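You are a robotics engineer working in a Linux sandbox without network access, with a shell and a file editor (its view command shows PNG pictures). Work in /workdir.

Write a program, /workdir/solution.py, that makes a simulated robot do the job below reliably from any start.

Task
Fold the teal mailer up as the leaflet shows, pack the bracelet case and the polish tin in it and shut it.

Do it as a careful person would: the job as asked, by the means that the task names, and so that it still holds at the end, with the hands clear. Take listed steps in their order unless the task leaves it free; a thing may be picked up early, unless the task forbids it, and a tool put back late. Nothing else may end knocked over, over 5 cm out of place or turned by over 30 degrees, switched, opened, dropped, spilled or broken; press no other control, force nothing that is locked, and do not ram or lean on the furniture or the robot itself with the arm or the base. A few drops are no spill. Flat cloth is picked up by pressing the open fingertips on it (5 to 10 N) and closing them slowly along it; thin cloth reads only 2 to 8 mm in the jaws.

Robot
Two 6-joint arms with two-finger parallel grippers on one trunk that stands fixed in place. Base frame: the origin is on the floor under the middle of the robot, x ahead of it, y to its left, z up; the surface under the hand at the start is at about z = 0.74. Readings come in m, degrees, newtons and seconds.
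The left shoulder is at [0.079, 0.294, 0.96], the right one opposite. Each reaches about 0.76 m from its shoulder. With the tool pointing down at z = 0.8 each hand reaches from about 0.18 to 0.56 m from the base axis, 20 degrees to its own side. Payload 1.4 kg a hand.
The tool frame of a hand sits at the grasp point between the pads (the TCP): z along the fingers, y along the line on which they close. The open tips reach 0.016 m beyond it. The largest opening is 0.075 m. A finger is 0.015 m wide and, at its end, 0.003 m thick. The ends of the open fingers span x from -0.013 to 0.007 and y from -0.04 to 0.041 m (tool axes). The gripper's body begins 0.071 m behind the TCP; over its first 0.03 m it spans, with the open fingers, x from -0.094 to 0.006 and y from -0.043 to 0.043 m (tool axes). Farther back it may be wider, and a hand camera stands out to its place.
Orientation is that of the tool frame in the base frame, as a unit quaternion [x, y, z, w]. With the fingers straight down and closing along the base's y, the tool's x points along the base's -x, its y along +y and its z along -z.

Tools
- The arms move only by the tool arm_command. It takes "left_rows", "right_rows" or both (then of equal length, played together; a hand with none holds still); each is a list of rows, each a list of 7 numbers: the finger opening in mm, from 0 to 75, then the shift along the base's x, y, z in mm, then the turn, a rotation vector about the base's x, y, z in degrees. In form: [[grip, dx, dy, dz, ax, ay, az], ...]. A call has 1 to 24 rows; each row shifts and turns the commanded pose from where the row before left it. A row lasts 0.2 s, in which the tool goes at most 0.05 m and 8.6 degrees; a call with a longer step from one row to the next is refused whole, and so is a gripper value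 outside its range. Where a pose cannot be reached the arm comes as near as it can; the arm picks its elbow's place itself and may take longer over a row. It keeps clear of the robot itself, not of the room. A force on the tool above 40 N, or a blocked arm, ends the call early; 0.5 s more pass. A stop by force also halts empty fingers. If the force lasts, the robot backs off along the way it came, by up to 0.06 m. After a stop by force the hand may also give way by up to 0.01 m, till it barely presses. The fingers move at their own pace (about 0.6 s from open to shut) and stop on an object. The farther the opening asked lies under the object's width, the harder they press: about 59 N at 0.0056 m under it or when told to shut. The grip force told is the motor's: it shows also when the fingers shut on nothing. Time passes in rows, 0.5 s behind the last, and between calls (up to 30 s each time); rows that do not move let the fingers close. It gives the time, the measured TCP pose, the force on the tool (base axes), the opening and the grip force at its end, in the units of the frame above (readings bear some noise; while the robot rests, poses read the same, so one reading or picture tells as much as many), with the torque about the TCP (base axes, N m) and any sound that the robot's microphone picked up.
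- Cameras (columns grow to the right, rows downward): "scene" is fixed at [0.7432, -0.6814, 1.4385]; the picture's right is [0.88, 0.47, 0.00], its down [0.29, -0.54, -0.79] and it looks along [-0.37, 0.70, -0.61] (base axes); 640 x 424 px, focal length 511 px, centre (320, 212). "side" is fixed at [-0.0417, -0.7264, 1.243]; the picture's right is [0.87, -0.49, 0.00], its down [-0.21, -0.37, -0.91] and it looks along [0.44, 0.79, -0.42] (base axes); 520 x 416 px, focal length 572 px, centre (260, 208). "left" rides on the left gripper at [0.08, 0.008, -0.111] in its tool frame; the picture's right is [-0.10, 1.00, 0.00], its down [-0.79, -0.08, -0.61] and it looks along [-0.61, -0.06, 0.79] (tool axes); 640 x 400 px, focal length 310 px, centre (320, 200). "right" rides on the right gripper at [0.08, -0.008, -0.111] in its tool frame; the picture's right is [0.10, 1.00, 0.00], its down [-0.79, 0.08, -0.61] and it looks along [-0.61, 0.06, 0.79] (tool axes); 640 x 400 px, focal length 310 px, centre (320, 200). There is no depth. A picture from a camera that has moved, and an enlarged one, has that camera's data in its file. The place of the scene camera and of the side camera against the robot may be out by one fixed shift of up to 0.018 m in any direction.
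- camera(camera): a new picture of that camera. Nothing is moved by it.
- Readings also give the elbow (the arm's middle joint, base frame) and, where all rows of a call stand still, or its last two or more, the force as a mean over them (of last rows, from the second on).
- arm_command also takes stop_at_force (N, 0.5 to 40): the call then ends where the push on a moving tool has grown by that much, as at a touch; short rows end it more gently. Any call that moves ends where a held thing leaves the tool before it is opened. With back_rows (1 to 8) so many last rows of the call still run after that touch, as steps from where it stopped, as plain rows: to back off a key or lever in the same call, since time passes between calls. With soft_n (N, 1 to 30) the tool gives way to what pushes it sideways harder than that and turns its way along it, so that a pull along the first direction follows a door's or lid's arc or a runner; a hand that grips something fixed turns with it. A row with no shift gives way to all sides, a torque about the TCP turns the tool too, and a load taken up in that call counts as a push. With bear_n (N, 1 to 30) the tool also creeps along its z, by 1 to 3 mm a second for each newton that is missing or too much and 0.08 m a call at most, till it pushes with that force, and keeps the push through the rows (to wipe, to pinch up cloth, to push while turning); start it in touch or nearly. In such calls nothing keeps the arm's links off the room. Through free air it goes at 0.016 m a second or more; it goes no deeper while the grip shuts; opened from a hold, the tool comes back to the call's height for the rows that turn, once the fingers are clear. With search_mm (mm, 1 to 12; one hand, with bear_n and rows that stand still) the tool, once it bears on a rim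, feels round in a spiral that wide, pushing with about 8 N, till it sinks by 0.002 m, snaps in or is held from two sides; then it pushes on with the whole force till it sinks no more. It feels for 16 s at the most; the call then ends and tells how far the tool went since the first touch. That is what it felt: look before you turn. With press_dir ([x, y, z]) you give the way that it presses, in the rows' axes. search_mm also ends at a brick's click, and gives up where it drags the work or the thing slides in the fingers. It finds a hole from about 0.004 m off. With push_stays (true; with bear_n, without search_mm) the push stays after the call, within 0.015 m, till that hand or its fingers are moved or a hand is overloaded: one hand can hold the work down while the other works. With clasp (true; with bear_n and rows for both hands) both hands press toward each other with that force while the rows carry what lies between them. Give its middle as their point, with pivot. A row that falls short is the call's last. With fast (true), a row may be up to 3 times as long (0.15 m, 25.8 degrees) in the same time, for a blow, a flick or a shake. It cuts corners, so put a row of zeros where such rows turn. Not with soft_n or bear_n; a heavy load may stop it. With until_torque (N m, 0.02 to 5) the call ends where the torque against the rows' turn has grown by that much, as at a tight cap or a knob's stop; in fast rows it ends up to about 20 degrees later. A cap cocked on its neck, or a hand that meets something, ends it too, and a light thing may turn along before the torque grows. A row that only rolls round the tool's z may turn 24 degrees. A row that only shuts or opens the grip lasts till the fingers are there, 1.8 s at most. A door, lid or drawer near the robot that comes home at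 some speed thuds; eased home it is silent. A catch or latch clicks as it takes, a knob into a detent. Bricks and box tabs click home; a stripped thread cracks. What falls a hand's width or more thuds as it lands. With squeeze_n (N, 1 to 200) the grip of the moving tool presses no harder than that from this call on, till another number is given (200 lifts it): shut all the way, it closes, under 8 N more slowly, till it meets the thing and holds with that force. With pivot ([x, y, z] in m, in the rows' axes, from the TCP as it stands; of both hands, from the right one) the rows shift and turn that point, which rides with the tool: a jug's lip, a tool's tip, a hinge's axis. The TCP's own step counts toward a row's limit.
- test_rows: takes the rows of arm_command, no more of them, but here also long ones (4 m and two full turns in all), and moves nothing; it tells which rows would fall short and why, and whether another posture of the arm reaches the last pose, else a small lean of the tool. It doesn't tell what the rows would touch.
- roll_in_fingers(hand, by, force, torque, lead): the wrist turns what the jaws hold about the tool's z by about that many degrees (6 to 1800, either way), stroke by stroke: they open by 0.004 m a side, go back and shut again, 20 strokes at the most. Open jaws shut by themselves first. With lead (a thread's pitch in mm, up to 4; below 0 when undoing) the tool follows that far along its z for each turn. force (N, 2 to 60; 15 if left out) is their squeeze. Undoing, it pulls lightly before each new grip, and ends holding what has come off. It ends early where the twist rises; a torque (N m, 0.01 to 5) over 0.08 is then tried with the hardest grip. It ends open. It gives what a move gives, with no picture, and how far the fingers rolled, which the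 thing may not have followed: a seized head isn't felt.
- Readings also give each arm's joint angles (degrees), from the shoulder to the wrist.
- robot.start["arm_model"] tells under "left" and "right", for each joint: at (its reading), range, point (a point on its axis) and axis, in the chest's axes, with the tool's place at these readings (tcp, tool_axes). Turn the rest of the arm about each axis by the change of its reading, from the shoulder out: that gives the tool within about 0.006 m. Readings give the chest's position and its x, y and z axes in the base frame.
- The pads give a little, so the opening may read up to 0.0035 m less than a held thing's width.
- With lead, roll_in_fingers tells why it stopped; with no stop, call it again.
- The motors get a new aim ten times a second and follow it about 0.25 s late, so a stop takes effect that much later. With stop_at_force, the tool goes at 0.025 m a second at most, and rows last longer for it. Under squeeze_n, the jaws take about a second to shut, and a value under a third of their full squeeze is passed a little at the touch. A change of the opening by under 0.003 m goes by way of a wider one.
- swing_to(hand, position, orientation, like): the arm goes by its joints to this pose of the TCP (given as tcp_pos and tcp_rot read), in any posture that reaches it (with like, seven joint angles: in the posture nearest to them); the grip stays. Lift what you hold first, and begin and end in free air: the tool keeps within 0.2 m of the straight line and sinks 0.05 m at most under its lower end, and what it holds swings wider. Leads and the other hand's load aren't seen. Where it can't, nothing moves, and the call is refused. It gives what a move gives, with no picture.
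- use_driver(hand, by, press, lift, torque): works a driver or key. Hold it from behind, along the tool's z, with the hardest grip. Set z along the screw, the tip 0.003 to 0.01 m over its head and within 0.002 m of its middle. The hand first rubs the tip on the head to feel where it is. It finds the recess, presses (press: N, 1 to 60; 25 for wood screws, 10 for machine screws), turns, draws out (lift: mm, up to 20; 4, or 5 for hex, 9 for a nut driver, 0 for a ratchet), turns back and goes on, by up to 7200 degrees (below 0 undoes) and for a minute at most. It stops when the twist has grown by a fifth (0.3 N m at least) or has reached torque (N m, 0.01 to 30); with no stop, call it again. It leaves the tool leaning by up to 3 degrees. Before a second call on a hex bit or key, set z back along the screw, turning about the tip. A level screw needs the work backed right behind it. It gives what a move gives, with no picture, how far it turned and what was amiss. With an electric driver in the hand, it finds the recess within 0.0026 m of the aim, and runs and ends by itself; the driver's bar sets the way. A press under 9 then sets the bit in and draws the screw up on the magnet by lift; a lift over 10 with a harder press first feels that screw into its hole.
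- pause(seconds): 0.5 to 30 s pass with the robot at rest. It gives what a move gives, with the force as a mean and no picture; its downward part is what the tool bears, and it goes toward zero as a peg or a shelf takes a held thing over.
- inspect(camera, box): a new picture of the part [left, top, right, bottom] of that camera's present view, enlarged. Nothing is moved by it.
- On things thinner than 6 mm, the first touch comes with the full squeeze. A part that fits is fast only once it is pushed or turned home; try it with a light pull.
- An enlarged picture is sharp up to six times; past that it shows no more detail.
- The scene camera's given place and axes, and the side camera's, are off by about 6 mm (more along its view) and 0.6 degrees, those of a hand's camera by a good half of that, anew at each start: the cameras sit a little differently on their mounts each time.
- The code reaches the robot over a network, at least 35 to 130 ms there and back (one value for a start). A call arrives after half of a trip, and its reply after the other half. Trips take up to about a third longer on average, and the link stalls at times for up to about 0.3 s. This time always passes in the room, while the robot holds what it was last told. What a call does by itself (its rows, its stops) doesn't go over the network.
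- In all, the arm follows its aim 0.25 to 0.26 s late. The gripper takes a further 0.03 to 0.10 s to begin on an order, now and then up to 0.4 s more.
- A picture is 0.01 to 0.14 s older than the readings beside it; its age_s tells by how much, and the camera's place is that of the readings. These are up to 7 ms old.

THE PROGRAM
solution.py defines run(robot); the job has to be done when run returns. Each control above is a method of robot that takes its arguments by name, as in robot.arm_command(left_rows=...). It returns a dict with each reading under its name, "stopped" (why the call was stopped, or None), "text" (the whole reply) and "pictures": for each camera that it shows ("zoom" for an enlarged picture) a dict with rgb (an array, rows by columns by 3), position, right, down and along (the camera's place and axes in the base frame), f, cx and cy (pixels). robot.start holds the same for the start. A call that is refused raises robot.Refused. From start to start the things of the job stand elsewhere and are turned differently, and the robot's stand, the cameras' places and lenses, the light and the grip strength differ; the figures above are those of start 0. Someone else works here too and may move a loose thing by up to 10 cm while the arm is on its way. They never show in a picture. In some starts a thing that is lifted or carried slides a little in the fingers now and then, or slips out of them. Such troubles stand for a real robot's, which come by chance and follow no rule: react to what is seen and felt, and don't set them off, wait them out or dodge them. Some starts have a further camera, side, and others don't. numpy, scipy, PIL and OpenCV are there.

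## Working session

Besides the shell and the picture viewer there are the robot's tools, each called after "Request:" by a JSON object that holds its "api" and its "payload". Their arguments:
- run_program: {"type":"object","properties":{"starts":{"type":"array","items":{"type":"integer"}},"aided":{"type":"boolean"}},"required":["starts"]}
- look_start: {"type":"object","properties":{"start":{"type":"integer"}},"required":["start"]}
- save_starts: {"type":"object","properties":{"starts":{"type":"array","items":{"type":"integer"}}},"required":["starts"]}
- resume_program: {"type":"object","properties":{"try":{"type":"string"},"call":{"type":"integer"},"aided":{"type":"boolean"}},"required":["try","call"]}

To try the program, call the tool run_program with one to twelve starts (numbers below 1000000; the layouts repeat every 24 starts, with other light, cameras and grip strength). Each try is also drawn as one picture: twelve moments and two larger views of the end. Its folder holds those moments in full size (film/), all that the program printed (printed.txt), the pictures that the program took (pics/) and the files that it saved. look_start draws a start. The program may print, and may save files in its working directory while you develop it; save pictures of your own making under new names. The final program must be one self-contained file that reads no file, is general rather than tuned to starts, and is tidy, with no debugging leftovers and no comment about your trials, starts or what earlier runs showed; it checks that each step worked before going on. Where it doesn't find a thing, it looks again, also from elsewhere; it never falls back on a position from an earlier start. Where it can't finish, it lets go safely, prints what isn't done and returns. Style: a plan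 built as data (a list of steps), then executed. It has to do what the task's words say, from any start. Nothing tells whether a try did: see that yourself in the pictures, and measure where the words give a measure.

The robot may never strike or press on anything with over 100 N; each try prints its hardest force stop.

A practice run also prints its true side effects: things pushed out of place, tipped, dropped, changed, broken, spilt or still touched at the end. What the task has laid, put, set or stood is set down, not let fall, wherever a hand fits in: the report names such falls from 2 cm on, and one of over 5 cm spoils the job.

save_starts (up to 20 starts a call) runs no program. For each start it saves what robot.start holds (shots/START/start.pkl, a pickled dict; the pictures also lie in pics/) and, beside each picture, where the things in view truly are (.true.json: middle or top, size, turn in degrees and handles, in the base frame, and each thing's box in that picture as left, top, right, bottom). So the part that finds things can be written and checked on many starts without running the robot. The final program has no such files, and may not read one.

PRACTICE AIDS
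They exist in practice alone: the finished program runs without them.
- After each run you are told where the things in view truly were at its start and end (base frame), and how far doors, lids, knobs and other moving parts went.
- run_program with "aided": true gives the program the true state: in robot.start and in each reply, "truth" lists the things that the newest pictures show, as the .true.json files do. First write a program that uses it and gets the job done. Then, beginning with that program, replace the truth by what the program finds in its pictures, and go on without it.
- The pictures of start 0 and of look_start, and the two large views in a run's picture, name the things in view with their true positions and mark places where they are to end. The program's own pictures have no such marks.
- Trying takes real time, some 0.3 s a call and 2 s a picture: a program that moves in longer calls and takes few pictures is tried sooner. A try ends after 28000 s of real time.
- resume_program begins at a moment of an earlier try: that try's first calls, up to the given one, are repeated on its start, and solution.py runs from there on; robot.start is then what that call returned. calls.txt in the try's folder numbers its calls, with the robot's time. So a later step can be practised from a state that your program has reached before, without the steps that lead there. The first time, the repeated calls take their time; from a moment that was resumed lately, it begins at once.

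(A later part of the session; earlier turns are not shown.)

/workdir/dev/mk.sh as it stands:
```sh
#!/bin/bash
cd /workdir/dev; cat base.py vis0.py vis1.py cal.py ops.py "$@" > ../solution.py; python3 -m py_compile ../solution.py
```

```bash
cd /workdir; cat src/e_ops.py
```

```text
# ---------------------------------------------------------------- moving and looking

def way(pose, grip, force=None, contact=None):
    """A waypoint: tool pose, opening, and the force that the tool should bear at a point."""
    return pose, grip, force, TIP if contact is None else apply(inv(pose), contact)


def shifted(point, by):
    return way(frame(p=by) @ point[0], point[1])


def raised(point, height):
    return shifted(point, Z * height)


def outward(name):
    """Level direction from a crease to the free end of its panel, in the flat blank."""
    return np.cross(Z, PANELS[name][2])


class Hands:
    """Moves given in the mailer's frame, and the pictures that keep that frame up to date."""

    def __init__(self, robot):
        self.link = Link(robot)
        self.state = Tracker(self.link)
        self.fixed = {name: View(picture) for name, picture in robot.start['pictures'].items() if name not in self.link.arms}
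        self.front, self.back = self.link.arms['left'], self.link.arms['right']

    def other(self, arm):
        return self.front if arm is self.back else self.back

    def local(self, pose):
        """A tool pose of the base frame in the mailer's frame."""
        return inv(self.state.place()) @ pose @ self.state.mirror

    def pose(self, arm):
        return self.local(self.state.tool(arm))

    def miss(self, arm, point):
        return apply(point[0], TIP) - apply(self.pose(arm), TIP)

    def move(self, ways, trims=None, **options):
        place, mirror = self.state.place(), self.state.mirror

        def command(arm, pose, force, contact):
            goal = place @ frame(p=trims[arm] if trims else np.zeros(3)) @ pose @ mirror
            return self.state.command(arm, goal, None if force is None else place[:3, :3] @ force, apply(mirror, contact))
        self.link.follow({arm: [(command(arm, pose, force, contact), grip) for pose, grip, force, contact in points]
                          for arm, points in ways.items()}, **options)

    def lead(self, ways, every=3, limit=22, trims=None, **options):
        """Follow waypoints in short stretches, making up for the lag of the soft joints after each."""
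        trims = trims or {arm: np.zeros(3) for arm in ways}
        for first in range(0, max(map(len, ways.values())), every):
            stretch = {arm: points[first:first + every] or points[-1:] for arm, points in ways.items()}
            self.move(stretch, trims, **options)
            for arm, points in stretch.items():
                trim = trims[arm] + 0.7 * self.miss(arm, points[-1])
                trims[arm] = trim * min(1, limit / np.linalg.norm(trim))
        return trims

    def shift(self, arm, by=(0, 0, 0), grip=None, rows=2, **options):
        by = self.state.place()[:3, :3] @ by
        self.link.follow({arm: [(frame(p=by * (i + 1) / rows) @ arm.command, arm.grip if grip is None else grip)
                                for i in range(rows)]}, **options)

    def settle(self, arm, point, times=1, limit=14):
        """Make up for what the soft joints fall short of a waypoint."""
        total = np.zeros(3)
        for _ in range(times):
            miss = self.miss(arm, point)
            if np.linalg.norm(miss) > 45:
                raise Trouble(f'the {arm.name} hand did not get to its place')
            if np.linalg.norm(miss) < 1.5:
                break
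            wanted = (total + miss) * min(1, limit / np.linalg.norm(total + miss))
            self.shift(arm, wanted - total)
            total = wanted

    def wait(self, seconds):
        self.link.call('pause', seconds=seconds)

    def rise(self, arm, height=100, grip=None):
        pose = self.pose(arm)
        self.move({arm: [raised(way(pose, arm.grip if grip is None else grip), max(0, height - apply(pose, TIP)[2]))]})

    def withdraw(self, arm, distance):
        """Draw the hand back along its fingers."""
        self.move({arm: [way(self.pose(arm) @ frame(p=-Z * d), arm.grip) for d in (10, distance)]})

    def park(self, *arms):
        self.move({arm: [way(self.local(hand((340, 340 * arm.side, TABLE + 170), N)), arm.grip)] for arm in arms})

    def hover(self, arm, point, **options):
        """Go to a waypoint in free air; if the arm ends far from it, its command is taken anew from the readings."""
        self.move({arm: [point]}, **options)
        if self.link.distance(arm.command, arm.pose, 14, 3) > 1:
            log('   resync', arm.name, self.link.distance(arm.command, arm.pose, 1, 99), self.link.distance(arm.command, arm.pose, 999, 1))  #dev
            arm.command = arm.pose.copy()
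            self.move({arm: [point]})

    def approach(self, arm, point, height, **options):
        """Go to above a waypoint and look from there."""
        self.hover(arm, raised(point, height), **options)
        self.look(arm)

    def picture(self, camera):
        """A picture of the mailer; a fixed camera's is enlarged."""
        if camera in self.link.arms:
            return self.link.picture(camera)
        view = self.fixed[camera]
        frames = CARD.frames(self.state.place(), self.state['creases'])[CARD.panel]
        pixels = view.project(np.einsum('nij,nj->ni', frames[:, :3, :3], CARD.points) + frames[:, :3, 3])
        low, high = np.maximum(pixels.min(0) - 25, 0), np.minimum(pixels.max(0) + 25, view.size)
        return self.link.picture(camera, [*low, *high] if (high - low).min() > 40 else None)

    def look(self, arm):
        """Update the state from a hand's camera; if nothing fits, see whether the mailer has been moved."""
        share = self.state.update(self.picture(arm.name), arm.name)
        if not share and self.survey():
            share = self.state.update(self.picture(arm.name), arm.name)
        return share

    def overlook(self, arm, v):
        """Take a hand to where its camera sees the inside of the card."""
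        self.rise(arm, 150)
        self.hover(arm, way(hand((40, v, 170), -N, lean(-N, 8)), 75), squeeze_n=200)

    def survey(self):
        """Update the state from a fixed camera, searching the table if the mailer is not where it was."""
        return any(self.state.update(self.picture(camera), camera) for camera in self.fixed) or self.best_of([{}], self.search)

    def search(self):
        self.state.loosen('creases', 3)
        for camera in self.fixed:
            view = self.link.picture(camera)
            score, _, *place = self.state.find_mailer(view, camera, [self.state.mirror[1, 1]], self.state['place'][1:])
            log('   search', score, np.array(place))  #dev
            if score > 0.3:
                self.state.expect('place', place, [2.5, 7, 7])
                if share := self.state.update(self.picture(camera), camera):
                    return share * score
        return 0

    def best_of(self, shapes, fit):
        """Fit the state to each shape, a table of creases' angles and their spread, and keep the best; 0 if none fits."""
        fits = [(0, self.state.x, self.state.P)]
        for shape in shapes:
            self.state.x, self.state.P = (values.copy() for values in fits[0][1:])
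            for name, (angle, spread) in shape.items():
                self.state.expect(name, angle, spread)
            fits.append((fit(), self.state.x, self.state.P))
        log('   shapes', np.array([fit[0] * 100 for fit in fits[1:]]))  #dev
        share, self.state.x, self.state.P = max(fits, key=lambda found: found[0])
        return share

    def recognise(self, shapes, *arms):
        """Find out which of some shapes the mailer has, and where it is."""
        views = {camera: self.picture(camera) for camera in (*self.fixed, *(arm.name for arm in arms))}
        if not (self.best_of(shapes, lambda: sum(self.state.update(view, camera) for camera, view in views.items()))
                or self.best_of(shapes, self.search)):
            raise Trouble('the mailer does not look as it should')

    def disturb(self, shift=4):
        self.state.loosen('place', [shift / 3, shift, shift])

    def measure(self, arm, name, guess, most=130):
        """Find the angle of a crease that has just been worked on, with as many pictures as it takes."""
        angles, seen = np.arange(0, most, 2.5), False
        scores = -np.minimum(((angles - guess) / 12) ** 2, np.minimum(((angles - self.state[name]) / 15) ** 2 + 3, 8))
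        self.state.expect(name, guess, 99)
        for camera in (arm.name, *self.fixed, self.other(arm).name, None):
            if camera is None:
                self.withdraw(arm, 60)
            view = self.picture(camera := camera or arm.name)
            if self.state.update(view, camera):
                scores, seen = scores + self.state.scan(view, camera, name, angles), True
                best = angles[scores.argmax()]
                self.peek_scan(name, best, scores.max() - scores[abs(angles - best) > 8].max())  #dev
                if scores.max() - scores[abs(angles - best) > 8].max() > (7 if abs(best - guess) < 15 else 25):
                    break
        if not seen:
            raise Trouble(f'the {name} could not be seen')
        self.state.expect(name, angles[scores.argmax()], 3)
        return self.state[name]


# ---------------------------------------------------------------- the ways to bend the card

class Folder(Hands):
    ASLANT = 20

    def pin(self, arm, at, away, bulk=-N, tilt=25, force=11, height=80, level=0, brace=(0, 0, 0)):
        """Press on the card with shut fingers, the hand leaning away."""
        point = way(hand((*at, level), bulk, lean(-away, tilt)), 0)
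        self.move({arm: [raised(point, above) for above in (height, 36, 20, 8)]}, squeeze_n=200)
        self.settle(arm, raised(point, 8))
        self.move({arm: [point, way(point[0], 0, Z * force + brace)]}, step=12)

    def glide(self, goal):
        """The motions, in its present frame, that first turn the mailer about its middle and then shift it to a place."""
        whole = inv(self.state.place()) @ self.state.place(goal)
        spin, middle = rotvec(whole[:3, :3]), 38 * V
        shift = apply(whole, middle) - middle
        return ([about(middle, spin * s) for s in np.linspace(0, 1, int(abs(spin[2]) / 4) + 2)],
                [about(middle, spin, shift * s) for s in np.linspace(0, 1, int(np.linalg.norm(shift) / 12) + 2)])

    def drag(self, goal, edge):
        """Slide the blank to a place under two fingertips."""
        def plan(arm):
            options, (turning, shifting) = [], self.glide(goal)
            for n in (0, 35, -35):
                for v in (180, 140, 215) if arm is self.back else (-105, -150):
                    ends = [apply(self.state.place() @ M, (n, v, 0)) for M in (turning[0], *shifting[::len(shifting) - 1])]
                    radial = unit((np.mean(ends, 0) - arm.shoulder) * [1, 1, 0])
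                    for pitch in (10, 20, 32):
                        spare = arm.margin(*(hand(end + Z * h, radial, lean(radial, pitch)) for end in ends for h in (0, 80)))
                        merit = min(spare, 8) + min(0, min(end[0] for end in ends) - edge - 30) - 0.01 * len(options)
                        options.append((merit, (n, v, 0), self.local(hand(np.zeros(3), radial, lean(radial, pitch)))))
            _, spot, pose = max(options, key=lambda option: option[0])
            return lambda M, z=0, force=None: way(frame(pose[:3, :3], apply(M, spot) + Z * z - pose[:3, :3] @ TIP), 0, force)
        still = np.eye(4)
        for arm in (self.front, self.back):
            self.approach(arm, plan(arm)(still), 80, squeeze_n=200)
        fingers, phases = {arm: plan(arm) for arm in (self.front, self.back)}, self.glide(goal)
        self.move({arm: [at(still, 80), at(still, 8)] for arm, at in fingers.items()})
        self.move({arm: [at(still), at(still, 0, Z * 5)] for arm, at in fingers.items()}, step=12)
        for moves in phases:
            ways = {arm: [at(M, 0, Z * 5 - np.clip((at(moves[-1])[0] - at(moves[0])[0])[:3, 3] / 4, -2.5, 2.5)) for M in moves]
                    for arm, at in fingers.items()}
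            self.move(ways)
            for _ in range(2):
                turn = self.state.place()[:3, :3]
                self.link.follow({arm: [(frame(p=turn @ (self.miss(arm, points[-1]) * [1, 1, 0])) @ arm.command, 0)]
                                  for arm, points in ways.items()}, step=6)
        self.move({arm: [at(moves[-1], 5)] for arm, at in fingers.items()}, step=12)
        self.move({arm: [at(moves[-1], 100)] for arm, at in fingers.items()})
        self.state.expect('place', goal, [2.5, 7, 7])

    def pinch(self, arm, name, hinge, length, bulk, roll, tilt):
        """Hold the card down with one finger, squeeze the panel's rim with the other and roll the hand to lift it."""
        out, angle = outward(name), self.state[name]
        span = length * cosd(angle) + 4
        opening = min(75, span + 13)
        spot = np.array(hinge, float) + out * (span - opening)

        def at(height, turn, width, grip, force=None):
            return way(hand(spot + Z * height, bulk, lean(out, turn), -out, width), grip, force, spot + Z * height)
        self.approach(arm, at(0, tilt, opening, opening), 45, squeeze_n=200)
        self.move({arm: [at(9, tilt, opening, opening)]})
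        spot = spot + self.miss(arm, at(9, tilt, opening, opening)) * [1, 1, 0]
        self.move({arm: [at(0, tilt, opening, opening), at(0, tilt, opening, opening, Z * 15)]}, step=15)
        self.shift(arm, grip=length - 1, rows=3, squeeze_n=11)
        turns = np.r_[tilt + 1:2:1.5, 2:roll + 1:2.5]
        self.move({arm: [at(0, t, arm.width, length - 1, Z * 15 + out * 4 * min(1, (t - tilt) / 6)) for t in turns]})
        if arm.width > length + 1:
            self.wait(3)
        self.move({arm: [at(0, roll, 75, 75), at(45, roll, 75, 75)]}, squeeze_n=200, step=15)
        self.hover(arm, way(hand(hinge + 90 * Z - 85 * bulk, bulk, lean(bulk, 5)), 75))
        self.disturb()
        self.measure(arm, name, angle + 9, 60)

    def crease(self, arm, name, hinge, length, bulk, peak, pitch, push=0):
        """Lead a lifted panel over with the pad of one open finger, far enough for it to spring back upright."""
        out, hinge, radius = outward(name), np.array(hinge, float), length - 14

        def at(angle, bite=8, push=0):
            if angle <= 90:
                spot = out * (length * cosd(angle) + HALF_CARD - bite * np.clip((80 - angle) / 30, 0, 1))
                spot = spot + Z * max(5, length * sind(angle) - 14)
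            else:
                spot = out * (radius * cosd(angle) + HALF_CARD) + Z * (radius * sind(angle) + HALF_CARD)
            return way(hand(hinge + spot, bulk, lean(bulk, pitch), out, 75), 75, lean(out, angle) * push, hinge + spot)
        angle = max(10, self.state[name] - 18)
        self.approach(arm, at(angle, -7), 50, squeeze_n=200)
        self.move({arm: [at(angle, -7)]})
        self.settle(arm, at(angle, -7))
        points = [at(a, push=push * np.clip((a - 40) / 30, 0, 1)) for a in steps(angle, peak, 9)]
< truncated lines 280-371 >
...  self.peek('peak', arm)  #dev
        rest = 0.577 * peak - 10
        self.move({arm: [at(a) for a in np.linspace(peak, rest, 8)] + [at(rest, 80)]})
        self.disturb()
        self.state.loosen(PANELS[name][0], 5)
        self.measure(arm, name, 82)

    @staticmethod
    def on_inner_wall(wall, curl, lever):
        """A point of the inner wall, with the front wall at an angle and the two creases above it bent by so much."""
        up, top, inner = (lean(-V, 90 + a) for a in (wall, wall + 0.75 * curl, wall + curl))
        return -64.5 * V + 57 * up + 4.7 * top + lever * inner

    def raise_front(self, arm):
        """Slide a fingertip under the lifted front wall and lead it up against the ears."""
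        def at(wall, curl=12):
            return way(hand(self.on_inner_wall(wall, curl, 34) + 3 * lean(-V, wall + curl), -N, lean(V, 38)), 0)

        def under(clear):
            angle = self.state['front wall']
            v = -64.5 - 118 * cosd(angle) + (118 * sind(angle) - 16) * 0.58 - 4 - clear
            return way(hand((0, v, 16), -N, lean(V, 38)), 0)
        self.approach(arm, under(42), 70, squeeze_n=200)
        self.move({arm: [under(42)]})
        self.settle(arm, under(42))
        self.move({arm: [under(0)]}, step=20)
        self.move({arm: [at(wall) for wall in np.linspace(40, 87, 8)]}, step=15)
        self.settle(arm, at(87))
        self.wait(5)
        self.peek('up', arm)  #dev
        self.move({arm: [at(wall, 4) for wall in (80, 66, 52, 38)] + [shifted(at(38, 0), (0, -35, 15)), shifted(at(38, 0), (0, -35, 70))]})
        self.disturb()

    def curl(self, arm):
        """Grip the inner wall and roll the hand while bearing down, so that the front wall gives way and the wall top bends."""
        def at(wall, curl, grip=0, lever=28, push=0):
            along = lean(V, min(40, 90 - wall - curl)) - N * np.tan(np.radians(self.ASLANT))
            return way(hand(self.on_inner_wall(wall, curl, lever), -N, along), grip, Z * push)
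        self.approach(arm, at(self.state['front wall'], 1, 40, 85), 0, squeeze_n=200)
        start = self.state['front wall'], 1
        self.move({arm: [at(*start, 40, 85), at(*start, 40)]})
        self.settle(arm, at(*start, 40))
        self.shift(arm, grip=0, rows=1, squeeze_n=40)
        self.shift(arm, rows=2)
        if not 0.2 < arm.width < 4:
            raise Trouble('the fingers did not take the inner wall')
        path = [(*start, 0), (72, 14, 3), (80, 28, 8), (76, 44, 8), (60, 68, 5), (42, 90, 4)]
        for first, last in zip(path, path[1:]):
            self.move({arm: [at(wall, curl, push=push) for wall, curl, push in np.linspace(first, last, 5)[1:]]})
            self.peek('g%d_%d_%d' % last, arm)  #dev
        self.wait(5)
        self.move({arm: [at(wall, curl) for wall, curl in np.linspace((42, 90), (48, 48), 7)[1:]]})
        self.shift(arm, grip=50, rows=3, squeeze_n=200)
        self.withdraw(arm, 60)
        self.disturb(10)

    def roll_in(self, arm, holder):
        """Roll the inner wall over the ears with one finger, pressing near its crease, while the other backs the front wall."""
        def at(wall, curl, lever):
            spot = self.on_inner_wall(wall, curl, lever) + 3 * lean(-V, wall + curl)
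            roll = np.interp(wall + curl, [150, 190, 235], [38, 30, 0])
            gap = 1.5 - (spot + 64.5 * V) @ lean(-V, wall)
            opening = np.interp(wall + curl, [130, 155], [58, min(75, gap / sind(wall + roll))])
            return way(hand(spot, -N, lean(V, roll), V, opening), opening, Z * np.interp(curl, [75, 105], [0, 150 / lever]))

        def through(*stages):
            for first, last in zip(stages, stages[1:]):
                self.move({arm: [at(*stage) for stage in np.linspace(first, last, 6)]})
                self.peek('c%d_%d_%d' % last, arm)  #dev
        start = self.state['front wall'] - 12, min(100, self.state['wall top'] + self.state['inner wall']), 40
        self.approach(arm, at(*start), 70, squeeze_n=200)
        self.move({arm: [at(*start)]})
        self.settle(arm, at(*start))
        through(start, (58, max(start[1], 70), 44), (72, 86, 44), (90, 72, 44))
        self.settle(arm, at(90, 72, 44))
        self.peek('upright', arm)  #dev
        through((90, 72, 44), (88, 92, 26), (85, 108, 22))
        self.rise(holder, 110)
        self.park(holder)
        through((85, 108, 22), (86, 122, 38), (87, 142, 45))

    @staticmethod
    def astride(height, grip, push=0):
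        """The jaws over the front wall, the outer pad against it."""
        return way(hand((0, -65.5, height), -N, -Z, -V, grip), grip, Z * push)

    def latch(self, arm, force):
        """Pinch the two walls together, rub the inner one's tabs into their slots and press the wall top till they click."""
        self.move({arm: [self.astride(20, 38, 3), self.astride(13, 40, 3)]})
        self.move({arm: [self.astride(13, width) for width in (34, 28, 22, 16, 10, 5, 0, 0)]})
        self.peek('pinched', arm)  #dev
        if not 4 < arm.width < 8.5:
            raise Trouble('the fingers do not hold the double wall')
        self.shift(arm, rows=3, squeeze_n=10)
        pinch = self.pose(arm)
        self.move({arm: [way(pinch, 0, Z * force * 2)] * 3}, step=8)
        self.peek('rubbed', arm)  #dev
        self.move({arm: [way(pinch, 0)]}, step=12)
        n, v, _ = apply(self.pose(arm), TIP)
        self.shift(arm, grip=45, rows=3, squeeze_n=200)
        self.rise(arm, 75)

        def top(height, push=0):
            return way(hand((n, v + 0.5, height), -V * 0.5 - N * 0.86), 0, Z * push)
        if self.link.clicks < 2:
            self.move({arm: [top(75), top(75), top(66)]})
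            self.settle(arm, top(66))
            self.move({arm: [top(58)] + [top(58, force)] * 4}, step=8)
            self.peek('top', arm)  #dev
        self.rise(arm, 110)

    def sweep_flap(self, arm, holder, peak):
        """Put a finger under the flap of the raised lid, have the lid pressed down, and lead the flap over."""
        start = max(15, self.state['flap'])

        def at(angle, back=0, clear=0, push=0):
            panel, face = lean(V, 90 + angle), lean(V, angle)
            spot = (15, 243.5, 0) + panel * np.interp(angle, [20, 70], [30, 37]) + face * (HALF_CARD + clear)
            spot = spot + V * (2.5 * sind(angle) + back) + Z * max(0, 12 - spot[2])
            return way(hand(spot, -N, lean(-V, 34)), 0, face * push)
        if start < 30:
            self.pin(holder, (20, 25), -V, tilt=5, force=7, height=100)
            self.disturb()
            outside = at(0, 30)
            self.approach(arm, outside, 110, squeeze_n=200)
            self.move({arm: [raised(outside, 20), outside]})
            self.settle(arm, outside)
            self.move({arm: [at(0, 5), at(15)]}, step=20)
            self.peek('under', arm)  #dev
            self.rise(holder, 85)
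        self.pin(holder, (10, 160), -V, tilt=30, force=9, height=85)
        if start >= 30:
            self.move({arm: [raised(at(start, clear=16), 80), at(start, clear=16)]}, squeeze_n=200)
        points = [at(a, push=np.interp(a, [20, 50], [0, 3])) for a in steps(start, peak, 10)]
        self.lead({arm: points + points[-1:] * 3})
        self.wait(5)
        self.peek('peak', arm)  #dev
        self.move({arm: [at(a, clear=np.interp(peak - a, [25, 60], [0, 8])) for a in np.linspace(peak, 0.58 * peak - 17, 7)]})
        self.rise(arm, 130)
        self.rise(holder, 120)
        self.disturb(6)
        self.state.loosen('back wall', 4)
        self.state.loosen('lid', 2)

    @staticmethod
    def behind_lid(wall, lid, back=0, push=0):
        """Shut fingertips on the outside of the lid, with its two creases at these angles."""
        face = lean(V, wall + lid)
        spot = 64.5 * V + 57 * lean(V, 90 + wall) + 104 * lean(V, 90 + wall + lid) + face * (1 + 2.5 * sind(wall + lid)) + V * back
        return way(hand(spot + Z * max(0, 14 - spot[2]), -N, lean(-V, 34) - N * sind(8)), 0, face * push)

    def raise_lid(self, arm, holder):
        """Lead the back wall up against the ears with a fingertip behind the lid."""
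        at = self.behind_lid
        self.pin(holder, (20, 20), -V, tilt=35, force=7, height=110)
        self.disturb()
        self.approach(arm, at(0, 0, 45), 130, squeeze_n=200)
        self.move({arm: [raised(at(0, 0, 45), 20), at(0, 0, 45)]})
        self.settle(arm, at(0, 0, 45))
        self.move({arm: [at(0, 0, 5)]}, step=20)
        self.move({arm: [at(a, a / 9, push=1.5) for a in np.linspace(8, 90, 10)] + [at(90, 20, push=2)]}, step=25)
        self.wait(6)
        self.peek('up', arm, half=260)  #dev
        self.move({arm: [at(90, 10)] + [at(a, 8) for a in (75, 60, 45)] + [at(45, 8, 35), raised(at(45, 8, 35), 70)]})
        self.withdraw(holder, 140)
        self.state.expect('back wall', 48, 8)
        self.state.expect('lid', 8, 4)
        self.disturb(6)

    def cradle(self, gape, back=0, push=0):
        """Open jaws over the rear fold: one finger on the lid, the other behind the back wall."""
        wall = min(90, 180 - gape - np.interp(gape, [105, 125], [max(18, self.state['lid']), self.state['lid']]))
        roll = np.clip(gape + 8.5, 30, 39.5)
        lever = min(100, (75 * cosd(roll) - 2 - back) / max(cosd(gape), 0.1))
        face = lean(V, 180 - gape)
        spot = 64.5 * V + 57 * lean(V, 90 + wall) + lever * lean(-V, 90 + gape) + face * 2.5
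        return way(hand(spot, -N, lean(-V, roll) - N * sind(7), -V, 75), 75, face * push, spot)

    def lower_lid(self, arm, holder):
        """Lead the lid over till it is ajar, while the other hand stops the tray from sliding."""
        stop = way(hand((0, -68.5, 42), -N, lean(V, 38)), 0)
        start = max(47, 180 - self.state['back wall'] - self.state['lid'])
        self.approach(holder, shifted(stop, -12 * V), 60, squeeze_n=200)
        self.move({holder: [shifted(stop, -12 * V), stop]}, step=15)
        self.settle(holder, stop)
        self.approach(arm, shifted(self.cradle(start, 12), 60 * V), 70, squeeze_n=200)
        self.move({arm: [shifted(self.cradle(start, 12), V * by) for by in (60, 5)]}, step=25)
        self.move({arm: [self.cradle(gape, 12, push=2) for gape in steps(start, 47, 7)[1:]]}, step=25)
        self.peek('a47', arm, at=(0, 30, 80), half=200)  #dev
        path = [self.cradle(gape, back, push=1) for gape, back in ((43, 12), (39, 12), (35, 12), (32, 10), (31, 5), (31, 1), (31, 1), (31, 1))]
        if self.state['lid'] > 25:
            self.lead({arm: path}, 2, 14, step=12)
            path = path[-2:]
        self.move({holder: [shifted(stop, by) for by in ((0, -20, 0), (0, -60, 25))]}, step=20)
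        trims = self.lead({arm: path}, 2, 14, step=12)
        self.peek('cradle', arm, at=(0, 0, 80), half=150)  #dev
        log('   trim', trims[arm], self.miss(arm, path[-1]))  #dev
        self.state.expect('back wall', 89, 2)
        self.state.expect('lid', 60, 5)
        self.state.loosen('flap', 4)
        self.disturb(6)
        if np.linalg.norm(self.miss(arm, path[-1])) > 15:
            raise Trouble('the lid does not go down')
        return trims[arm]

    def tuck(self, arm, holder, trim, reach):
        """Push the flap's edge in over the front wall and lower the lid behind it; tells whether the flap stays in."""
        def finger(v, z, push=0):
            return way(hand((0, v, z), -N, lean(V, 12) - N * sind(5)), 0, -(V + 0.7 * Z) * push)
        self.approach(arm, finger(-115, 75), 40, squeeze_n=200)
        edge = [(-40 - 49 * cosd(a), 120 - 49 * sind(a)) for a in np.linspace(min(self.state['flap'], 75) - 31, 68, 5)]
        path = [finger(v - 3, max(68, z - 14)) for v, z in edge] + [finger(reach, 68)] * 3
        self.move({arm: [shifted(path[0], -14 * V)]})
        self.settle(arm, shifted(path[0], -14 * V))
        trims = self.lead({arm: path, holder: [self.cradle(31)]}, 2, 22, {arm: np.zeros(3), holder: trim}, step=12)
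        self.peek('bent', arm, at=(0, 0, 80), half=150)  #dev
        log('   trim', trims[arm], self.miss(arm, path[-1]), trims[holder], self.miss(holder, self.cradle(31)))  #dev
        for gape, push in ((27, 3), (23, 5), (20, 7), (18, 8), (17, 9), (17, 10), (17, 11)):
            trims = self.lead({arm: [finger(reach, 66, 2)], holder: [self.cradle(gape, push=push)]}, 1, 24, trims, step=8)
            self.peek('in%d' % push, arm, at=(0, 0, 80), half=150)  #dev
            log('   trim', trims[arm], self.miss(arm, finger(reach, 66)), trims[holder], self.miss(holder, self.cradle(18)))  #dev
            if self.miss(holder, self.cradle(18))[2] > -1:
                break
        self.move({arm: [finger(-70, 70), finger(-125, 110)], holder: [self.cradle(13, push=5)]}, step=15)
        self.settle(holder, self.cradle(13))
        self.peek('off', holder, at=(0, 0, 80), half=150)  #dev
        self.disturb(6)
        self.recognise([{'lid': (77, 4), 'flap': (flap, 4)} for flap in (99, 60)], arm)
        return self.state['flap'] > 80

    def bear_down(self, arm):
        """Press the cradled lid down, and take the hand off it."""
        self.lead({arm: [self.cradle(gape, push=5) for gape in (9, 5, 4)]}, 1, 12, step=8)
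        self.wait(4)
        self.peek('down', arm, at=(0, 0, 80), half=150)  #dev
        self.move({arm: [shifted(self.cradle(5), by) for by in ((0, 4, 5), (0, 20, 35), (0, 70, 120))]}, step=15)
        self.disturb(6)

    def press_lid(self, arm):
        """Press the lid's front fold down till it is flush with the wall."""
        def top(height, push=0):
            return way(hand((0, -54, height), -N, lean(-N, 5)), 0, Z * push)
        self.approach(arm, top(58), 65, squeeze_n=200)
        self.move({arm: [top(75), top(58, 1), top(58, 2)]}, step=10)
        self.settle(arm, top(57))
        self.peek('home', arm, at=(0, 0, 60), half=150)  #dev
        self.wait(6)
        self.rise(arm, 120, 75)
        self.disturb(3)

    def boxed(self, camera):
        """Whether the teal in a picture fills the outline of the shut box and nothing sticks out; None if it is hidden."""
        view = self.link.picture(camera)
        self.state.prepare(view, camera)

        def outline(grow, top):
            corners = apply(self.state.place(), box((-87 - grow, 87 + grow), (-65 - grow, 67 + grow), (-grow, top + grow)))
            hull = cv2.convexHull(np.int32(view.project(corners)))
            return cv2.fillConvexPoly(np.zeros(view.teal.shape, np.uint8), hull, 1) > 0
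        shown, teal = view.hidden == 0, view.teal > 0.15
        inside, around = outline(-5, 58), outline(40, 130) & ~outline(9, 58)
        log('   boxed', camera, shown[inside].mean() * 100, shown[around].mean() * 100, teal[inside & shown].mean() * 100, (teal & around & shown).sum() / inside.sum() * 100)  #dev
        if shown[inside].mean() < 0.6 or shown[around].mean() < 0.4:
            return None
        return teal[inside & shown].mean() > 0.75 and (teal & around & shown).sum() < 0.1 * inside.sum()
```

```bash
cd /workdir; cat src/y_dev.py; cat st.sh mk.sh fin.sh dat.sh; ls runs/076_start16 runs/076_start16/pics | head -60
```

```text
import pickle,io,base64,time
np.set_printoptions(precision=1,suppress=True,linewidth=200)
LOG=open('log.txt','w'); CALLS=[0]; TRUTH={}; JOB=[None]; ROBOT=[None]; OVER=[True]
def log(*a):
    print(*[np.round(x,1) if isinstance(x,(np.ndarray,float)) else x for x in a],file=LOG); LOG.flush()
def short(n): return ''.join(w[0] for w in n.split()) if ' ' in n else n
class Spy:
    Refused=Exception
    def __init__(s,r): s.r=r; s.start=r.start; s.Refused=r.Refused; ROBOT[0]=s
    def __getattr__(s,name):
        def f(**k):
            r=getattr(s.r,name)(**k); CALLS[0]+=1; j=JOB[0]
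            if r.get('truth'):
                t=r['truth']; t=t['things'] if isinstance(t,dict) else t
                if r.get('pictures'): TRUTH['new']={x['name']:x for x in t}; TRUTH.update(TRUTH['new'])
            ex=[l for l in r['text'].split('\n') if not l.startswith(('time:','left_','right_','chest ','stops so far','left joints allow','right joints allow','truth'))]
            if ex and name not in('camera','inspect'): log('  [%d]'%CALLS[0],' | '.join(ex)[:230])
            if 'time' in r: TRUTH['time']=r['time']
            return r
        return f
def true_angles(j,new=True):
    nf={'right':'near','left':'far'} if j.state.mirror[1,1]>0 else {'right':'far','left':'near'}; out={}
    for n,x in (TRUTH.get('new',{}) if new else TRUTH).items():
        if n.startswith('teal mailer ') and 'now' in x:
            w=n[12:].replace('lid flap','flap').replace('lid wing','wing').split(); w[0]=nf.get(w[0],w[0]); out[' '.join(w)]=x['now']
    return out
_play=Link.play
def play(s,parts,*a):
    try: return _play(s,parts,*a)
    finally:
        j=JOB[0]
        for arm in parts: open('data.txt','a').write(repr([CALLS[0],arm.name,parts[arm][-1][0].tolist(),arm.pose.tolist(),arm.joints.tolist(),arm.force.tolist(),arm.torque.tolist(),apply(j.pose(arm),TIP).tolist(),arm.width,arm.squeeze])+'\n')
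Link.play=play
_update=Tracker.update; SEEN={}
def update(s,view,camera):
    j=JOB[0]; arm=s.link.arms.get(camera); before=j.pose(arm) if arm else None; p0=s['place']; sh=_update(s,view,camera); ta=true_angles(j); txt=[]
    for n in CREASES:
        if n in ta and (abs(ta[n]-SEEN.get(n,0))>1.5 or abs(ta[n]-s[n])>4) and s.sigma(n)<15: txt.append('%s=%.0f/%.0f~%.0f'%(short(n),ta[n],s[n],s.sigma(n))); SEEN[n]=ta[n]
    m=TRUTH.get('new',{}).get('teal mailer')
    if m:
        tr=np.array([(m['yaw']+90)%180-90,m['centre'][0]*1000,m['centre'][1]*1000]); txt.append('B%s err%s'%(tr.round(),(s['place']-tr).round()))
        if m['tilt']: txt.append('TILT %s'%m['tilt'])
    if arm: now=j.pose(arm); txt.append('d%s %.1f'%((apply(now,TIP)-apply(before,TIP)).round(),np.linalg.norm(rotvec(now[:3,:3]@before[:3,:3].T))))
    log(CALLS[0],camera,'%.2f'%sh,*txt)
    if OVER[0]:
        i,p,n,o,J=s.linearise(view,camera); im=np.uint8(view.rgb[...,::-1]).copy(); im[view.hidden>0]//=2
        for q,f in zip(p,o): cv2.circle(im,tuple(np.int32(q*8)),7,(0,0,255) if f else (0,255,255),-1,cv2.LINE_AA,3)
        cv2.imwrite('o%03d_%s.png'%(CALLS[0],camera),im[::-1,::-1] if arm else im)
    return sh
Tracker.update=update
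def peek(j,tag,arm=None,at=None,half=170,cam='scene'):
    at=(apply(j.pose(arm),TIP) if arm else np.zeros(3)) if at is None else np.array(at,float)
    cam=cam if cam in j.fixed else 'scene'; v=j.fixed[cam]; P=apply(j.state.place(),at); p=v.project(P); w=half*v.focal/v.depth(P)
    view=j.link.picture(cam,[*np.maximum(p-[w,.66*w],0),*np.minimum(p+[w,.66*w],v.size)]); cv2.imwrite('v%03d_%s.png'%(CALLS[0],tag),np.uint8(view.rgb[...,::-1]))
    ta=true_angles(j); txt=['%s=%.0f'%(short(n),x) for n,x in ta.items() if abs(x-SEEN.get(n,0))>1.5]; SEEN.update(ta); m=TRUTH.get('new',{}).get('teal mailer',{})
    log(CALLS[0],'>>',tag,*txt,'tilt %s'%m['tilt'] if m.get('tilt') else '',*(('F',(j.state.place()[:3,:3].T@arm.force).round(),'tip',apply(j.pose(arm),TIP).round(),'w',arm.width) if arm else ()))
Hands.peek=peek
Hands.peek_scan=lambda j,n,b,m:log('   scan',short(n),b,'true',true_angles(j,False).get(n),'margin',m)
def cheat(j):
    for n,x in true_angles(j,False).items(): j.state.expect(n,x,1)
def begin(robot,cls):
    j=JOB[0]=cls(Spy(robot)); return j
def save(j):
    class P(pickle.Pickler):
        def persistent_id(s,o):
            if o is ROBOT[0]: return 'robot'
            if isinstance(o,type) and globals().get(o.__name__) is o and o.__module__==Hands.__module__: return o.__name__
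            if o is red_tint or o is blue_tint: return o.__name__
            if isinstance(o,np.ndarray) and o.size>50000 and o.dtype!=bool: return 'none'
    with open(f'state{CALLS[0]}.pkl','wb') as f: j.table.grid=None; P(f).dump((j,CALLS[0],SEEN)); j.table.grid=Table().grid
    log('saved',CALLS[0],'t',TRUTH.get('time'))
def restore(robot):
    spy=Spy(robot)
    class U(pickle.Unpickler):
        def persistent_load(s,p): return spy if p=='robot' else None if p=='none' else globals()[p]
    j,CALLS[0],seen=min((U(io.BytesIO(base64.b64decode(x))).load() for x in STATES),key=lambda x:sum(np.abs(a.pose[:3,3]-1000*np.array(robot.start[n+'_tcp_pos'])).sum()+np.abs(a.joints-np.array(robot.start[n+'_joint angles'])[a.JOINTS]).sum() for n,a in x[0].link.arms.items())); SEEN.update(seen); JOB[0]=j
    if hasattr(j,'table'): j.table.grid=Table().grid
    return j
def peek_thing(j,t,score):
    x=TRUTH.get('new',{}).get(t.name); p=t.pose[:3,3]
    log('   thing',t.name[:3],'%.2f'%score,p[:2].round(),*(('err',(p-np.array(x['centre'])*1000-[0,0,8.5]).round(),'tilt',x['tilt']) if x else ()))
Hands.peek_thing=peek_thing
def steps_run(j,first=0,last=99):
    import traceback
    for i,(what,action,check,tries) in enumerate(PLAN):
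        if first<=i<=last:
            log('##',i,what,'t=%.0f'%TRUTH.get('time',0)); c=CALLS[0]
            try: r=carry_out(j,action,check,tries)
            except Exception: r=traceback.format_exc()
            if CALLS[0]>c and not r: j.next_step=i+1; save(j)
            if r: log('!! FAILED',i,what,r); print('FAILED',i,what,r[-300:]); return False
    return True
_scan=Tracker.scan
def scan(s,view,camera,name,angles):
    j=JOB[0]; r=j.link.robot; j.link.robot=None
    keep={k:getattr(view,k) for k in('pose','given','focal','centre','size')}
    pickle.dump((dict(x=s.x,P=s.P,pivot=s.pivot,mirror=s.mirror),{n:a.__dict__ for n,a in s.link.arms.items()},keep,cv2.imencode('.png',np.uint8(view.rgb+.5))[1],camera,name,true_angles(j,False)),open('scan%03d.pkl'%CALLS[0],'wb'))
    j.link.robot=r; return _scan(s,view,camera,name,angles)
Tracker.scan=scan
def resync(j,robot,call):
    CALLS[0]=call
    for a in j.link.arms.values(): a.read(robot.start); a.command=a.pose.copy(); a.grip=a.width
#!/bin/bash
# st.sh START FIRSTSTEP LASTSTEP [maxlines] [pattern]: log of steps of last run (R=run)
cd /workdir; n=${R:-$(ls -d runs/*|tail -1|cut -c6-8)}
for s in ${1//,/ }; do echo "== $s"; awk -v f=$2 -v t=$3 '/^## /{k=$2} k>=f&&k<=t' runs/${n}_start$s/log.txt | grep -E "${5:-.}" | sed 's/ B\[.*//; s/  */ /g; s/ hand out of reach, approached as far as the arm can: row [0-9]* (row [0-9]*: / OOR /; s/\. / /g; s/\.\]/]/g' | cut -c1-150 | head -${4:-40}; done
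#!/bin/bash
# mk.sh runfile [RUN:CALL ...]
cd /workdir/src; cat [a-g]_*.py y_dev.py /workdir/exp/lib.py /workdir/exp/$1.py > ../solution.py; shift
echo "STATES=[]" >> ../solution.py
for a in "$@"; do echo "STATES.append('$(base64 -w0 ../runs/${a%:*}/state${a#*:}.pkl)')" >> ../solution.py; done
python3 -m py_compile ../solution.py; ls -la ../solution.py
#!/bin/bash
# fin.sh: build the tidy solution.py
cd /workdir/src; python3 - <<'P'
import glob,re
parts=[''.join(l for l in open(f) if not l.rstrip().endswith('#dev')).strip('\n') for f in sorted(glob.glob('[a-g]_*.py'))]
open('../solution.py','w').write('\n\n\n'.join(parts)+'\n')
P
cd ..; python3 -m py_compile solution.py; grep -nE "log\(|peek|#dev" solution.py; wc solution.py; python3 -m pyflakes solution.py 2>/dev/null
#!/bin/bash
cd /workdir; python3 - $1 $2 ${3:-$(ls -d runs/*|tail -1)} <<'Q'
import numpy as np,sys
np.set_printoptions(precision=0,suppress=True,linewidth=200)
for l in open(sys.argv[3]+'/data.txt'):
    n,side,cmd,pose,q,F,tq,tip,w,sq=eval(l); cmd,pose=np.array(cmd),np.array(pose); t=lambda M:M[:3,3]+16*M[:3,2]
    if int(sys.argv[1])<=n<=int(sys.argv[2]): print(n,side[0],'tip',np.array(tip),'lag',t(cmd)-t(pose),'q',np.array(q),'F',np.array(F),'T',np.array(tq)*10,'w %.1f %.0f'%(w,sq))
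Q
runs/076_start16:
calls.txt
data.txt
film
film.png
log.txt
o003_scene.png
o005_left.png
o007_right.png
o009_left.png
o010_right.png
o012_left.png
o013_right.png
o015_left.png
o016_right.png
o018_scene.png
o019_side.png
o023_scene.png
o025_left.png
o027_right.png
o029_left.png
o030_right.png
o032_left.png
o033_right.png
o035_left.png
o036_right.png
o038_scene.png
o039_side.png
o094_scene.png
o096_left.png
o098_right.png
o110_scene.png
o111_side.png
o113_left.png
o115_right.png
o127_scene.png
o129_left.png
o136_left.png
o138_left.png
o145_left.png
o147_left.png
o155_left.png
o156_scene.png
o161_left.png
o171_left.png
o177_left.png
o192_right.png
o193_scene.png
o198_left.png
o213_left.png
o218_left.png
o219_scene.png
o220_left.png
o230_left.png
o236_left.png
o244_left.png
o250_left.png
o258_left.png
o259_scene.png
o265_right.png
```

```bash
cd /workdir; sed -n 276,374p src/e_ops.py; cat src/d_track.py | sed -n '/^class Table/,$p'; cat exp/b.py
```

```text
        self.approach(arm, at(angle, -7), 50, squeeze_n=200)
        self.move({arm: [at(angle, -7)]})
        self.settle(arm, at(angle, -7))
        points = [at(a, push=push * np.clip((a - 40) / 30, 0, 1)) for a in steps(angle, peak, 9)]
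        if push:
            self.lead({arm: points + points[-1:] * 3})
        else:
            self.move({arm: points})
            self.settle(arm, points[-1], 2)
        self.wait(6)
        self.peek('peak', arm)  #dev
        self.move({arm: [at(a, 0) for a in np.linspace(peak, 0.577 * peak - 14, 8)]})
        self.rise(arm)
        self.disturb()
        self.measure(arm, name, 0.55 * peak - 4 + 2 * push)
        for ear in (child for child in CREASES if PANELS[child][0] == name):
            self.state.loosen(ear, 5)

    def grasp_wall(self, arm, name, v, bulk, pitch):
        """Shut the fingers on a side wall; returns the tool's pose there."""
        out = outward(name)

        def at(grip, angle=None):
            angle = self.state[name] if angle is None else angle
            return way(hand((86 + 40 * cosd(angle)) * out + v * V + 28 * Z, bulk, lean(bulk, pitch)), grip)
        self.approach(arm, at(40), 60, squeeze_n=200)
        self.move({arm: [at(40)]})
        self.settle(arm, at(40))
        self.shift(arm, grip=0, rows=1, squeeze_n=40)
        self.shift(arm, rows=2)
        if not 0.2 < arm.width < 5:
            raise Trouble(f'the fingers did not take the {name}')
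        return at(0, 90)[0]

    def hoist(self, arm, wall, pose, bends, holder=None):
        """Lift the tray by its gripped wall while the first panel named stays on the table; the creases bend by so much."""
        name, angles = next(iter(bends)), self.state['creases']
        change = np.array([bends.get(crease, 0) for crease in CREASES])
        lying, held = (list(PANELS).index(n) for n in (name, wall))

        def wall_frame(part):
            frames = CARD.frames(np.eye(4), angles + part * change)
            return inv(frames[lying]) @ frames[held]
        start = CARD.frames(np.eye(4), angles)[lying]
        points = [way(start @ wall_frame(part) @ inv(start @ wall_frame(0)) @ pose, 0) for part in np.linspace(0, 1, 11)]
        self.move({arm: points})
        self.settle(arm, points[-1])
        self.wait(4)
        self.peek('hoisted', arm, half=300)  #dev
        held_fast = arm.width > 0.2
        if holder:
            self.rise(holder, 90)
        self.move({arm: points[::-1]})
        self.disturb(5)
        self.state.loosen(wall, 3)
        self.state.expect(name, 0.6 * bends[name] - 6, 99)
        if not held_fast:
            raise Trouble(f'the {wall} slipped from the fingers')

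    def straighten(self, arm, name):
        """Hold a side wall that has sagged a little beyond upright."""
        pose = self.grasp_wall(arm, name, -10, V, 27)
        _, hinge, axis, _ = PANELS[name]
        point = way(about(hinge, axis * 4) @ pose, 0)
        self.move({arm: [way(pose, 0), point]})
        self.wait(3)
        self.peek('straight', arm)  #dev
        self.let_go(arm)
        self.measure(arm, name, 87)

    def let_go(self, arm):
        self.shift(arm, grip=40, rows=3, squeeze_n=200)
        self.rise(arm, 90)
        self.disturb(6)
        for name in ('near side', 'far side'):
            self.state.loosen(name, 4)

    def ear(self, arm, name, peak):
        """Push an ear round with a fingertip near the table, the hand leaning outward."""
        out, along = outward(PANELS[name][0]), outward(name)

        def at(angle, height=6, clear=0, opening=32, push=0):
            roll, yaw = np.interp(angle, [60, 110], [7, 0]), np.interp(angle, [0, 60], [30 if out[0] > 0 else 10, 35])
            (ear, face), (line, normal) = ((along * cosd(a) - out * sind(a), out * cosd(a) + along * sind(a)) for a in (angle, yaw))
            spot = 86 * out + 62.2 * along + Z * height + ear * np.interp(angle, [30, 110], [55, 45])
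            spot = spot + face * (1 + clear + np.interp(angle - yaw, [0, 60, 120], [0, 8, 7]))
            return way(hand(spot, -line, lean(-line, 32) - normal * sind(roll), normal, opening), opening, face * push)
        start = self.state[name] - 4
        outside = (start, 6, 24, 55) if start < 30 else (start, 6, 12)
        self.approach(arm, at(*outside), 75, squeeze_n=200)
        self.move({arm: [at(*outside)]})
        self.settle(arm, at(*outside))
        self.move({arm: [at(a, push=np.interp(a, [0, 10, 80, 130], [0, 5, 4, 1])) for a in steps(start, peak, 10.5)]})
        self.settle(arm, at(peak))
        self.wait(6)
        self.peek('peak', arm)  #dev
        rest = 0.577 * peak - 10
        self.move({arm: [at(a) for a in np.linspace(peak, rest, 8)] + [at(rest, 80)]})
        self.disturb()
class Table:
    """Which spots of the table have been seen bare, and where its near edge runs."""
    CELL, CORNER, SHAPE = 3.0, np.array([90.0, -600.0]), (190, 400)

    def __init__(self):
        self.grid = level_grid(self.CORNER, self.CELL, self.SHAPE, TABLE)
        self.bare = np.zeros(self.SHAPE, bool)
        self.edges = []

    def add(self, view, mailer_x):
        pixels, (x, y, _) = view.project(self.grid), self.grid.transpose(2, 0, 1)
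        known = (sample(1 - view.hidden, pixels) > 0.99) & (view.depth(self.grid) > 50) & (sample(view.teal, pixels) < 0.1)
        known = cv2.erode(np.uint8(known), np.ones((7, 3), np.uint8)) > 0
        colour = np.log(sample(view.rgb, pixels) + 12)
        surely = known & (abs(x - mailer_x) < 80) & (abs(y) < 450)
        if surely.sum() < 300:
            return
        odd = colour - np.median(colour[surely], 0)
        bare = known & (abs(odd.mean(2)) < 0.3) & (np.ptp(odd, axis=2) < 0.12)
        self.bare |= bare
        behind = np.roll(bare, -3, 0) & np.roll(bare, -7, 0) & known
        step = abs(np.roll(colour, -2, 0) - np.roll(colour, 2, 0)).max(2) > 0.1
        share = (step & behind).sum(1) / (behind.sum(1) + 20) * (x[:, 0] < mailer_x - 50)
        if share.max() > 0.45:
            last = np.flatnonzero(share > 0.45)[-1]
            near = slice(max(last - 4, 0), last + 2)
            self.edges.append((np.average(x[near, 0], weights=share[near]), (step & behind)[near].sum()))

    def edge(self):
        if not self.edges:
            return float(self.grid[(self.bare.sum(1) > 60).argmax(), 0, 0])
        xs, weights = np.array(self.edges).T
        support = (abs(xs[:, None] - xs) < 15) * weights
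        return float(np.average(xs, weights=support[support.sum(1).argmax()]))

    def covered(self, points):
        """The share of these points at which the table was not seen bare."""
        i, j = np.int32((points[:, :2] - self.CORNER) / self.CELL).clip(0, np.array(self.SHAPE) - 1).T
        return 1 - self.bare[i, j].mean()


def red_tint(red, green, blue):
    excess = red - np.maximum(green, blue)
    return excess * (excess > 0.35 * red + 8) * (abs(green - blue) < 0.25 * excess + 10)


def blue_tint(red, green, blue):
    excess = blue - np.maximum(red, green)
    return excess * (excess > 0.14 * blue + 6)


class Thing:
    """A flat thing to be packed, known by the colour and shape of its top."""
    HEIGHT = 17

    def __init__(self, name, length, width, tint):
        self.name, self.length, self.width, self.tint = name, length, width, tint
        self.round = length == width
        turns = np.arange(0, 360, 15)
        self.outline = (np.c_[cosd(turns), sind(turns), 0 * turns] if self.round
                        else np.array([(1, 1, 0), (-1, 1, 0), (-1, -1, 0), (1, -1, 0)])) * [length / 2, width / 2, 0]
        self.pose, self.in_hand, self.ruled_out, self.edge = None, None, [], 150

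    def footprint(self):
        return apply(self.pose, self.outline)

    def match(self, view, plane, span, cell, yaws):
        """The best place for the top in a plane, and its score: about the share of the top that is seen there."""
        count = int(2 * span / cell) + 1
        grid = apply(plane, level_grid(np.array([-span, -span]), cell, (count, count), 0))
        pixels = view.project(grid)
        known = sample(1 - view.hidden, pixels) * (view.depth(grid) > 30)
        tint = self.tint(*sample(view.rgb, pixels).transpose(2, 0, 1)) * known
        tint *= (grid[..., 0] > self.edge - 25) & (grid[..., 0] < 760) & (abs(grid[..., 1]) < 620)
        for point in self.ruled_out:
            tint *= np.linalg.norm(grid - point, axis=2) > 45
        if np.count_nonzero(tint) * cell ** 2 < 250:
            return 0.0, plane
        shaded = np.linalg.norm(grid - view.pose[:3, 3], axis=2) < 290
        top = np.uint8(tint > np.where(shaded, 0.1, 0.5) * np.percentile(tint[tint > 0], 70))
        for contour in cv2.findContours(top, cv2.RETR_EXTERNAL, cv2.CHAIN_APPROX_SIMPLE)[0]:
            cv2.fillConvexPoly(top, cv2.convexHull(contour), 1)
        seen, half, best = np.float32(known * (2.0 * top - 1)), int((0.53 * self.length + 10) / cell), (0.0, plane)
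        for yaw in [0] if self.round else yaws:
            corners = (self.outline @ rot(yaw * Z).T)[:, 1::-1] * (0.88 if self.round else 0.98) / cell + half
            inside = cv2.fillPoly(np.zeros((2 * half + 1,) * 2, np.uint8), [np.int32(corners * 16)], 1, shift=4)
            ring = cv2.dilate(inside, np.ones((int(12 / cell) | 1,) * 2, np.uint8)) - inside
            scores = (cv2.matchTemplate(seen, np.float32(inside), cv2.TM_CCORR)
                      - cv2.matchTemplate(np.float32(top), np.float32(ring), cv2.TM_CCORR)) / inside.sum()
            _, score, _, (j, i) = cv2.minMaxLoc(cv2.GaussianBlur(scores, (0, 0), 1.5 / cell))
            if score > best[0]:
                best = score, plane @ frame(rot(yaw * Z), ((i + half) * cell - span, (j + half) * cell - span, 0))
        return best

    def spot(self, view, near=(450, 0), span=660):
        """Look for the thing lying at the table's level: (score, pose)."""
        score, pose = self.match(view, frame(p=(*near, TABLE + self.HEIGHT)), span, 3, range(0, 180, 6))
        return self.match(view, pose, 95, 1, range(-5, 6)) if score > 0.25 else (0.0, pose)


def run(robot):
    if robot.start['time']<1:
        j=begin(robot,Job); steps_run(j,0,99); return
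    j=restore(robot); n=getattr(j,'next_step',20 if robot.start['time']>700 else 11)
    steps_run(j,n,{}.get(n,99))
```

```bash
cd /workdir; ls runs/076_start16/ | grep -E '^[ov]5[4-9]|^[ov]6' | tr '\n' ' '; ls runs/076_start16/pics | wc -l; ls runs/076_start16/pics | tail -30 | tr '\n' ' '; R=076 ./st.sh 16 24 27 70
```

```text
o549_scene.png o562_left.png o573_left.png o574_scene.png o575_side.png o577_scene.png o578_left.png o605_scene.png o605_side.png o607_scene.png o612_left.png o612_scene.png o612_side.png o636_scene.png o636_side.png o641_left.png o641_scene.png o641_side.png o658_left.png o676_scene.png o676_side.png o681_left.png o681_scene.png o681_side.png o694_left.png v545_up.png v569_set.png v665_set.png 494
804_left.json 804_left.png 809_zoom.json 809_zoom.png 813_zoom.json 813_zoom.png 814_zoom.json 814_zoom.png 815_zoom.json 815_zoom.png 816_left.json 816_left.png 818_left.json 818_left.png 821_zoom.json 821_zoom.png 825_zoom.json 825_zoom.png 826_zoom.json 826_zoom.png 827_left.json 827_left.png 828_left.json 828_left.png 830_zoom.json 830_zoom.png 831_scene.json 831_scene.png 832_side.json 832_side.png == 16
## 24 pack the bracelet case t=762
 thing bra 0.87 [425 348] err [ 22 -18 0] tilt 0
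 thing bra 0.87 [427 347] err [ 24 -19 0] tilt 0
562 left 0.86 bw=42/42~0 fw=98/103~0
 in hand 0.4 [39.7 0.7 0 ] 41.5
569 >> set fs=89 tilt 26 F [ 1 -3 18] tip [-63 31 54] w 41.5
573 left 0.00 bw=37/42~0 fbe=87/90~0 fw=98/103~0
574 scene 0.00 bw=37/42~0 fw=98/103~0
575 side 0.00 bw=37/42~0 fw=98/103~0
 search 0.6 [ 0 442 120]
577 scene 0.83
 shapes [46.4]
578 left 0.74
 thing bra 0.79 [483 101] err [ 17 -20 -32] tilt 30
 thing bra 0.80 [530 31] err [ 64 -90 -32] tilt 30
 thing bra 0.44 [550 88] err [ 84 -33 -32] tilt 30
 thing bra 0.70 [565 102] err [ 96 -20 -32] tilt 30
 thing bra 0.73 [628 85] err [159 -37 -32] tilt 30
!! trouble the bracelet case is not where it was seen
605 scene 0.00 bw=33/35~2 fw=84/98~2
605 side 0.00 fw=84/98~2
 shapes [0]
 search 0.7 [ 9 350 148]
607 scene 0.64 flap=60/64~2
 shapes [44.6]
612 scene 0.63 flap=60/64~2 fw=84/98~4
612 side 0.86
612 left 0.89
 shapes [238.4]
 thing bra 0.88 [379 129] err [ 12 -12 -2] tilt 0
 thing bra 0.88 [384 127] err [ 17 -14 -2] tilt 0
 thing bra 0.88 [386 126] err [ 19 -15 -2] tilt 0
!! trouble the fingers do not hold the bracelet case
 [627] stopped in row 3 (left hand): the held thing left the tool; the commanded pose is now the measured one
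636 scene 0.72 lid=6/10~1 fbe=85/85~1
636 side 0.91
 shapes [162.9]
641 scene 0.72 lid=6/11~1
641 side 0.90
641 left 0.87
 shapes [249.6]
 thing bra 0.87 [379 131] err [ 13 -12 -2] tilt 0
 thing bra 0.88 [383 129] err [ 17 -14 -2] tilt 0
 thing bra 0.88 [384 129] err [ 18 -14 -2] tilt 0
658 left 0.91
 in hand 0.4 [39.7 -0.2 0 ] 41.3
665 >> set bw=35 tilt 24 F [ 1 -3 28] tip [-61 30 53] w 41.3
 [666] stopped in row 2 (left hand): the force on the tool passed its limit at 40 N (the readings are from after the stop); the commanded pose is now 
!! trouble stopped in row 2 (left hand): the force on the tool passed its limit at 40 N (the readings are from after the stop); the commanded pose is 
676 scene 0.73 lid=6/11~1
676 side 0.84 lid=6/11~1
 shapes [156.7]
681 scene 0.70 lid=6/12~1
681 side 0.83 lid=6/12~1
681 left 0.90 lid=6/11~0
 shapes [242.4]
saved 681 t 869.9
## 25 pack the polish tin t=870
 thing pol 0.83 [398 438] err [ 31 -14 0] tilt 0
 thing pol 0.84 [399 438] err [ 32 -14 0] tilt 0
694 left 0.82 lid=6/11~0
 in hand 0.8 [-3.6 -0.6 0 ] 49.8
701 >> set F [1 1 0] tip [ -1 -30 3] w 49.8
705 left 0.82 lid=6/11~0
 thing pol 0.77 [377 174] err [ 16 -15 -2] tilt 0
saved 706 t 895.0
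## 26 lead the lid over and tuck the flap in t=895
708 left 0.91 lid=6/10~0
712 right 0.55
715 >> a47 lid=38 bw=90 fbe=90 F [4 3 2] tip [-4 46 89] w 74.9
```

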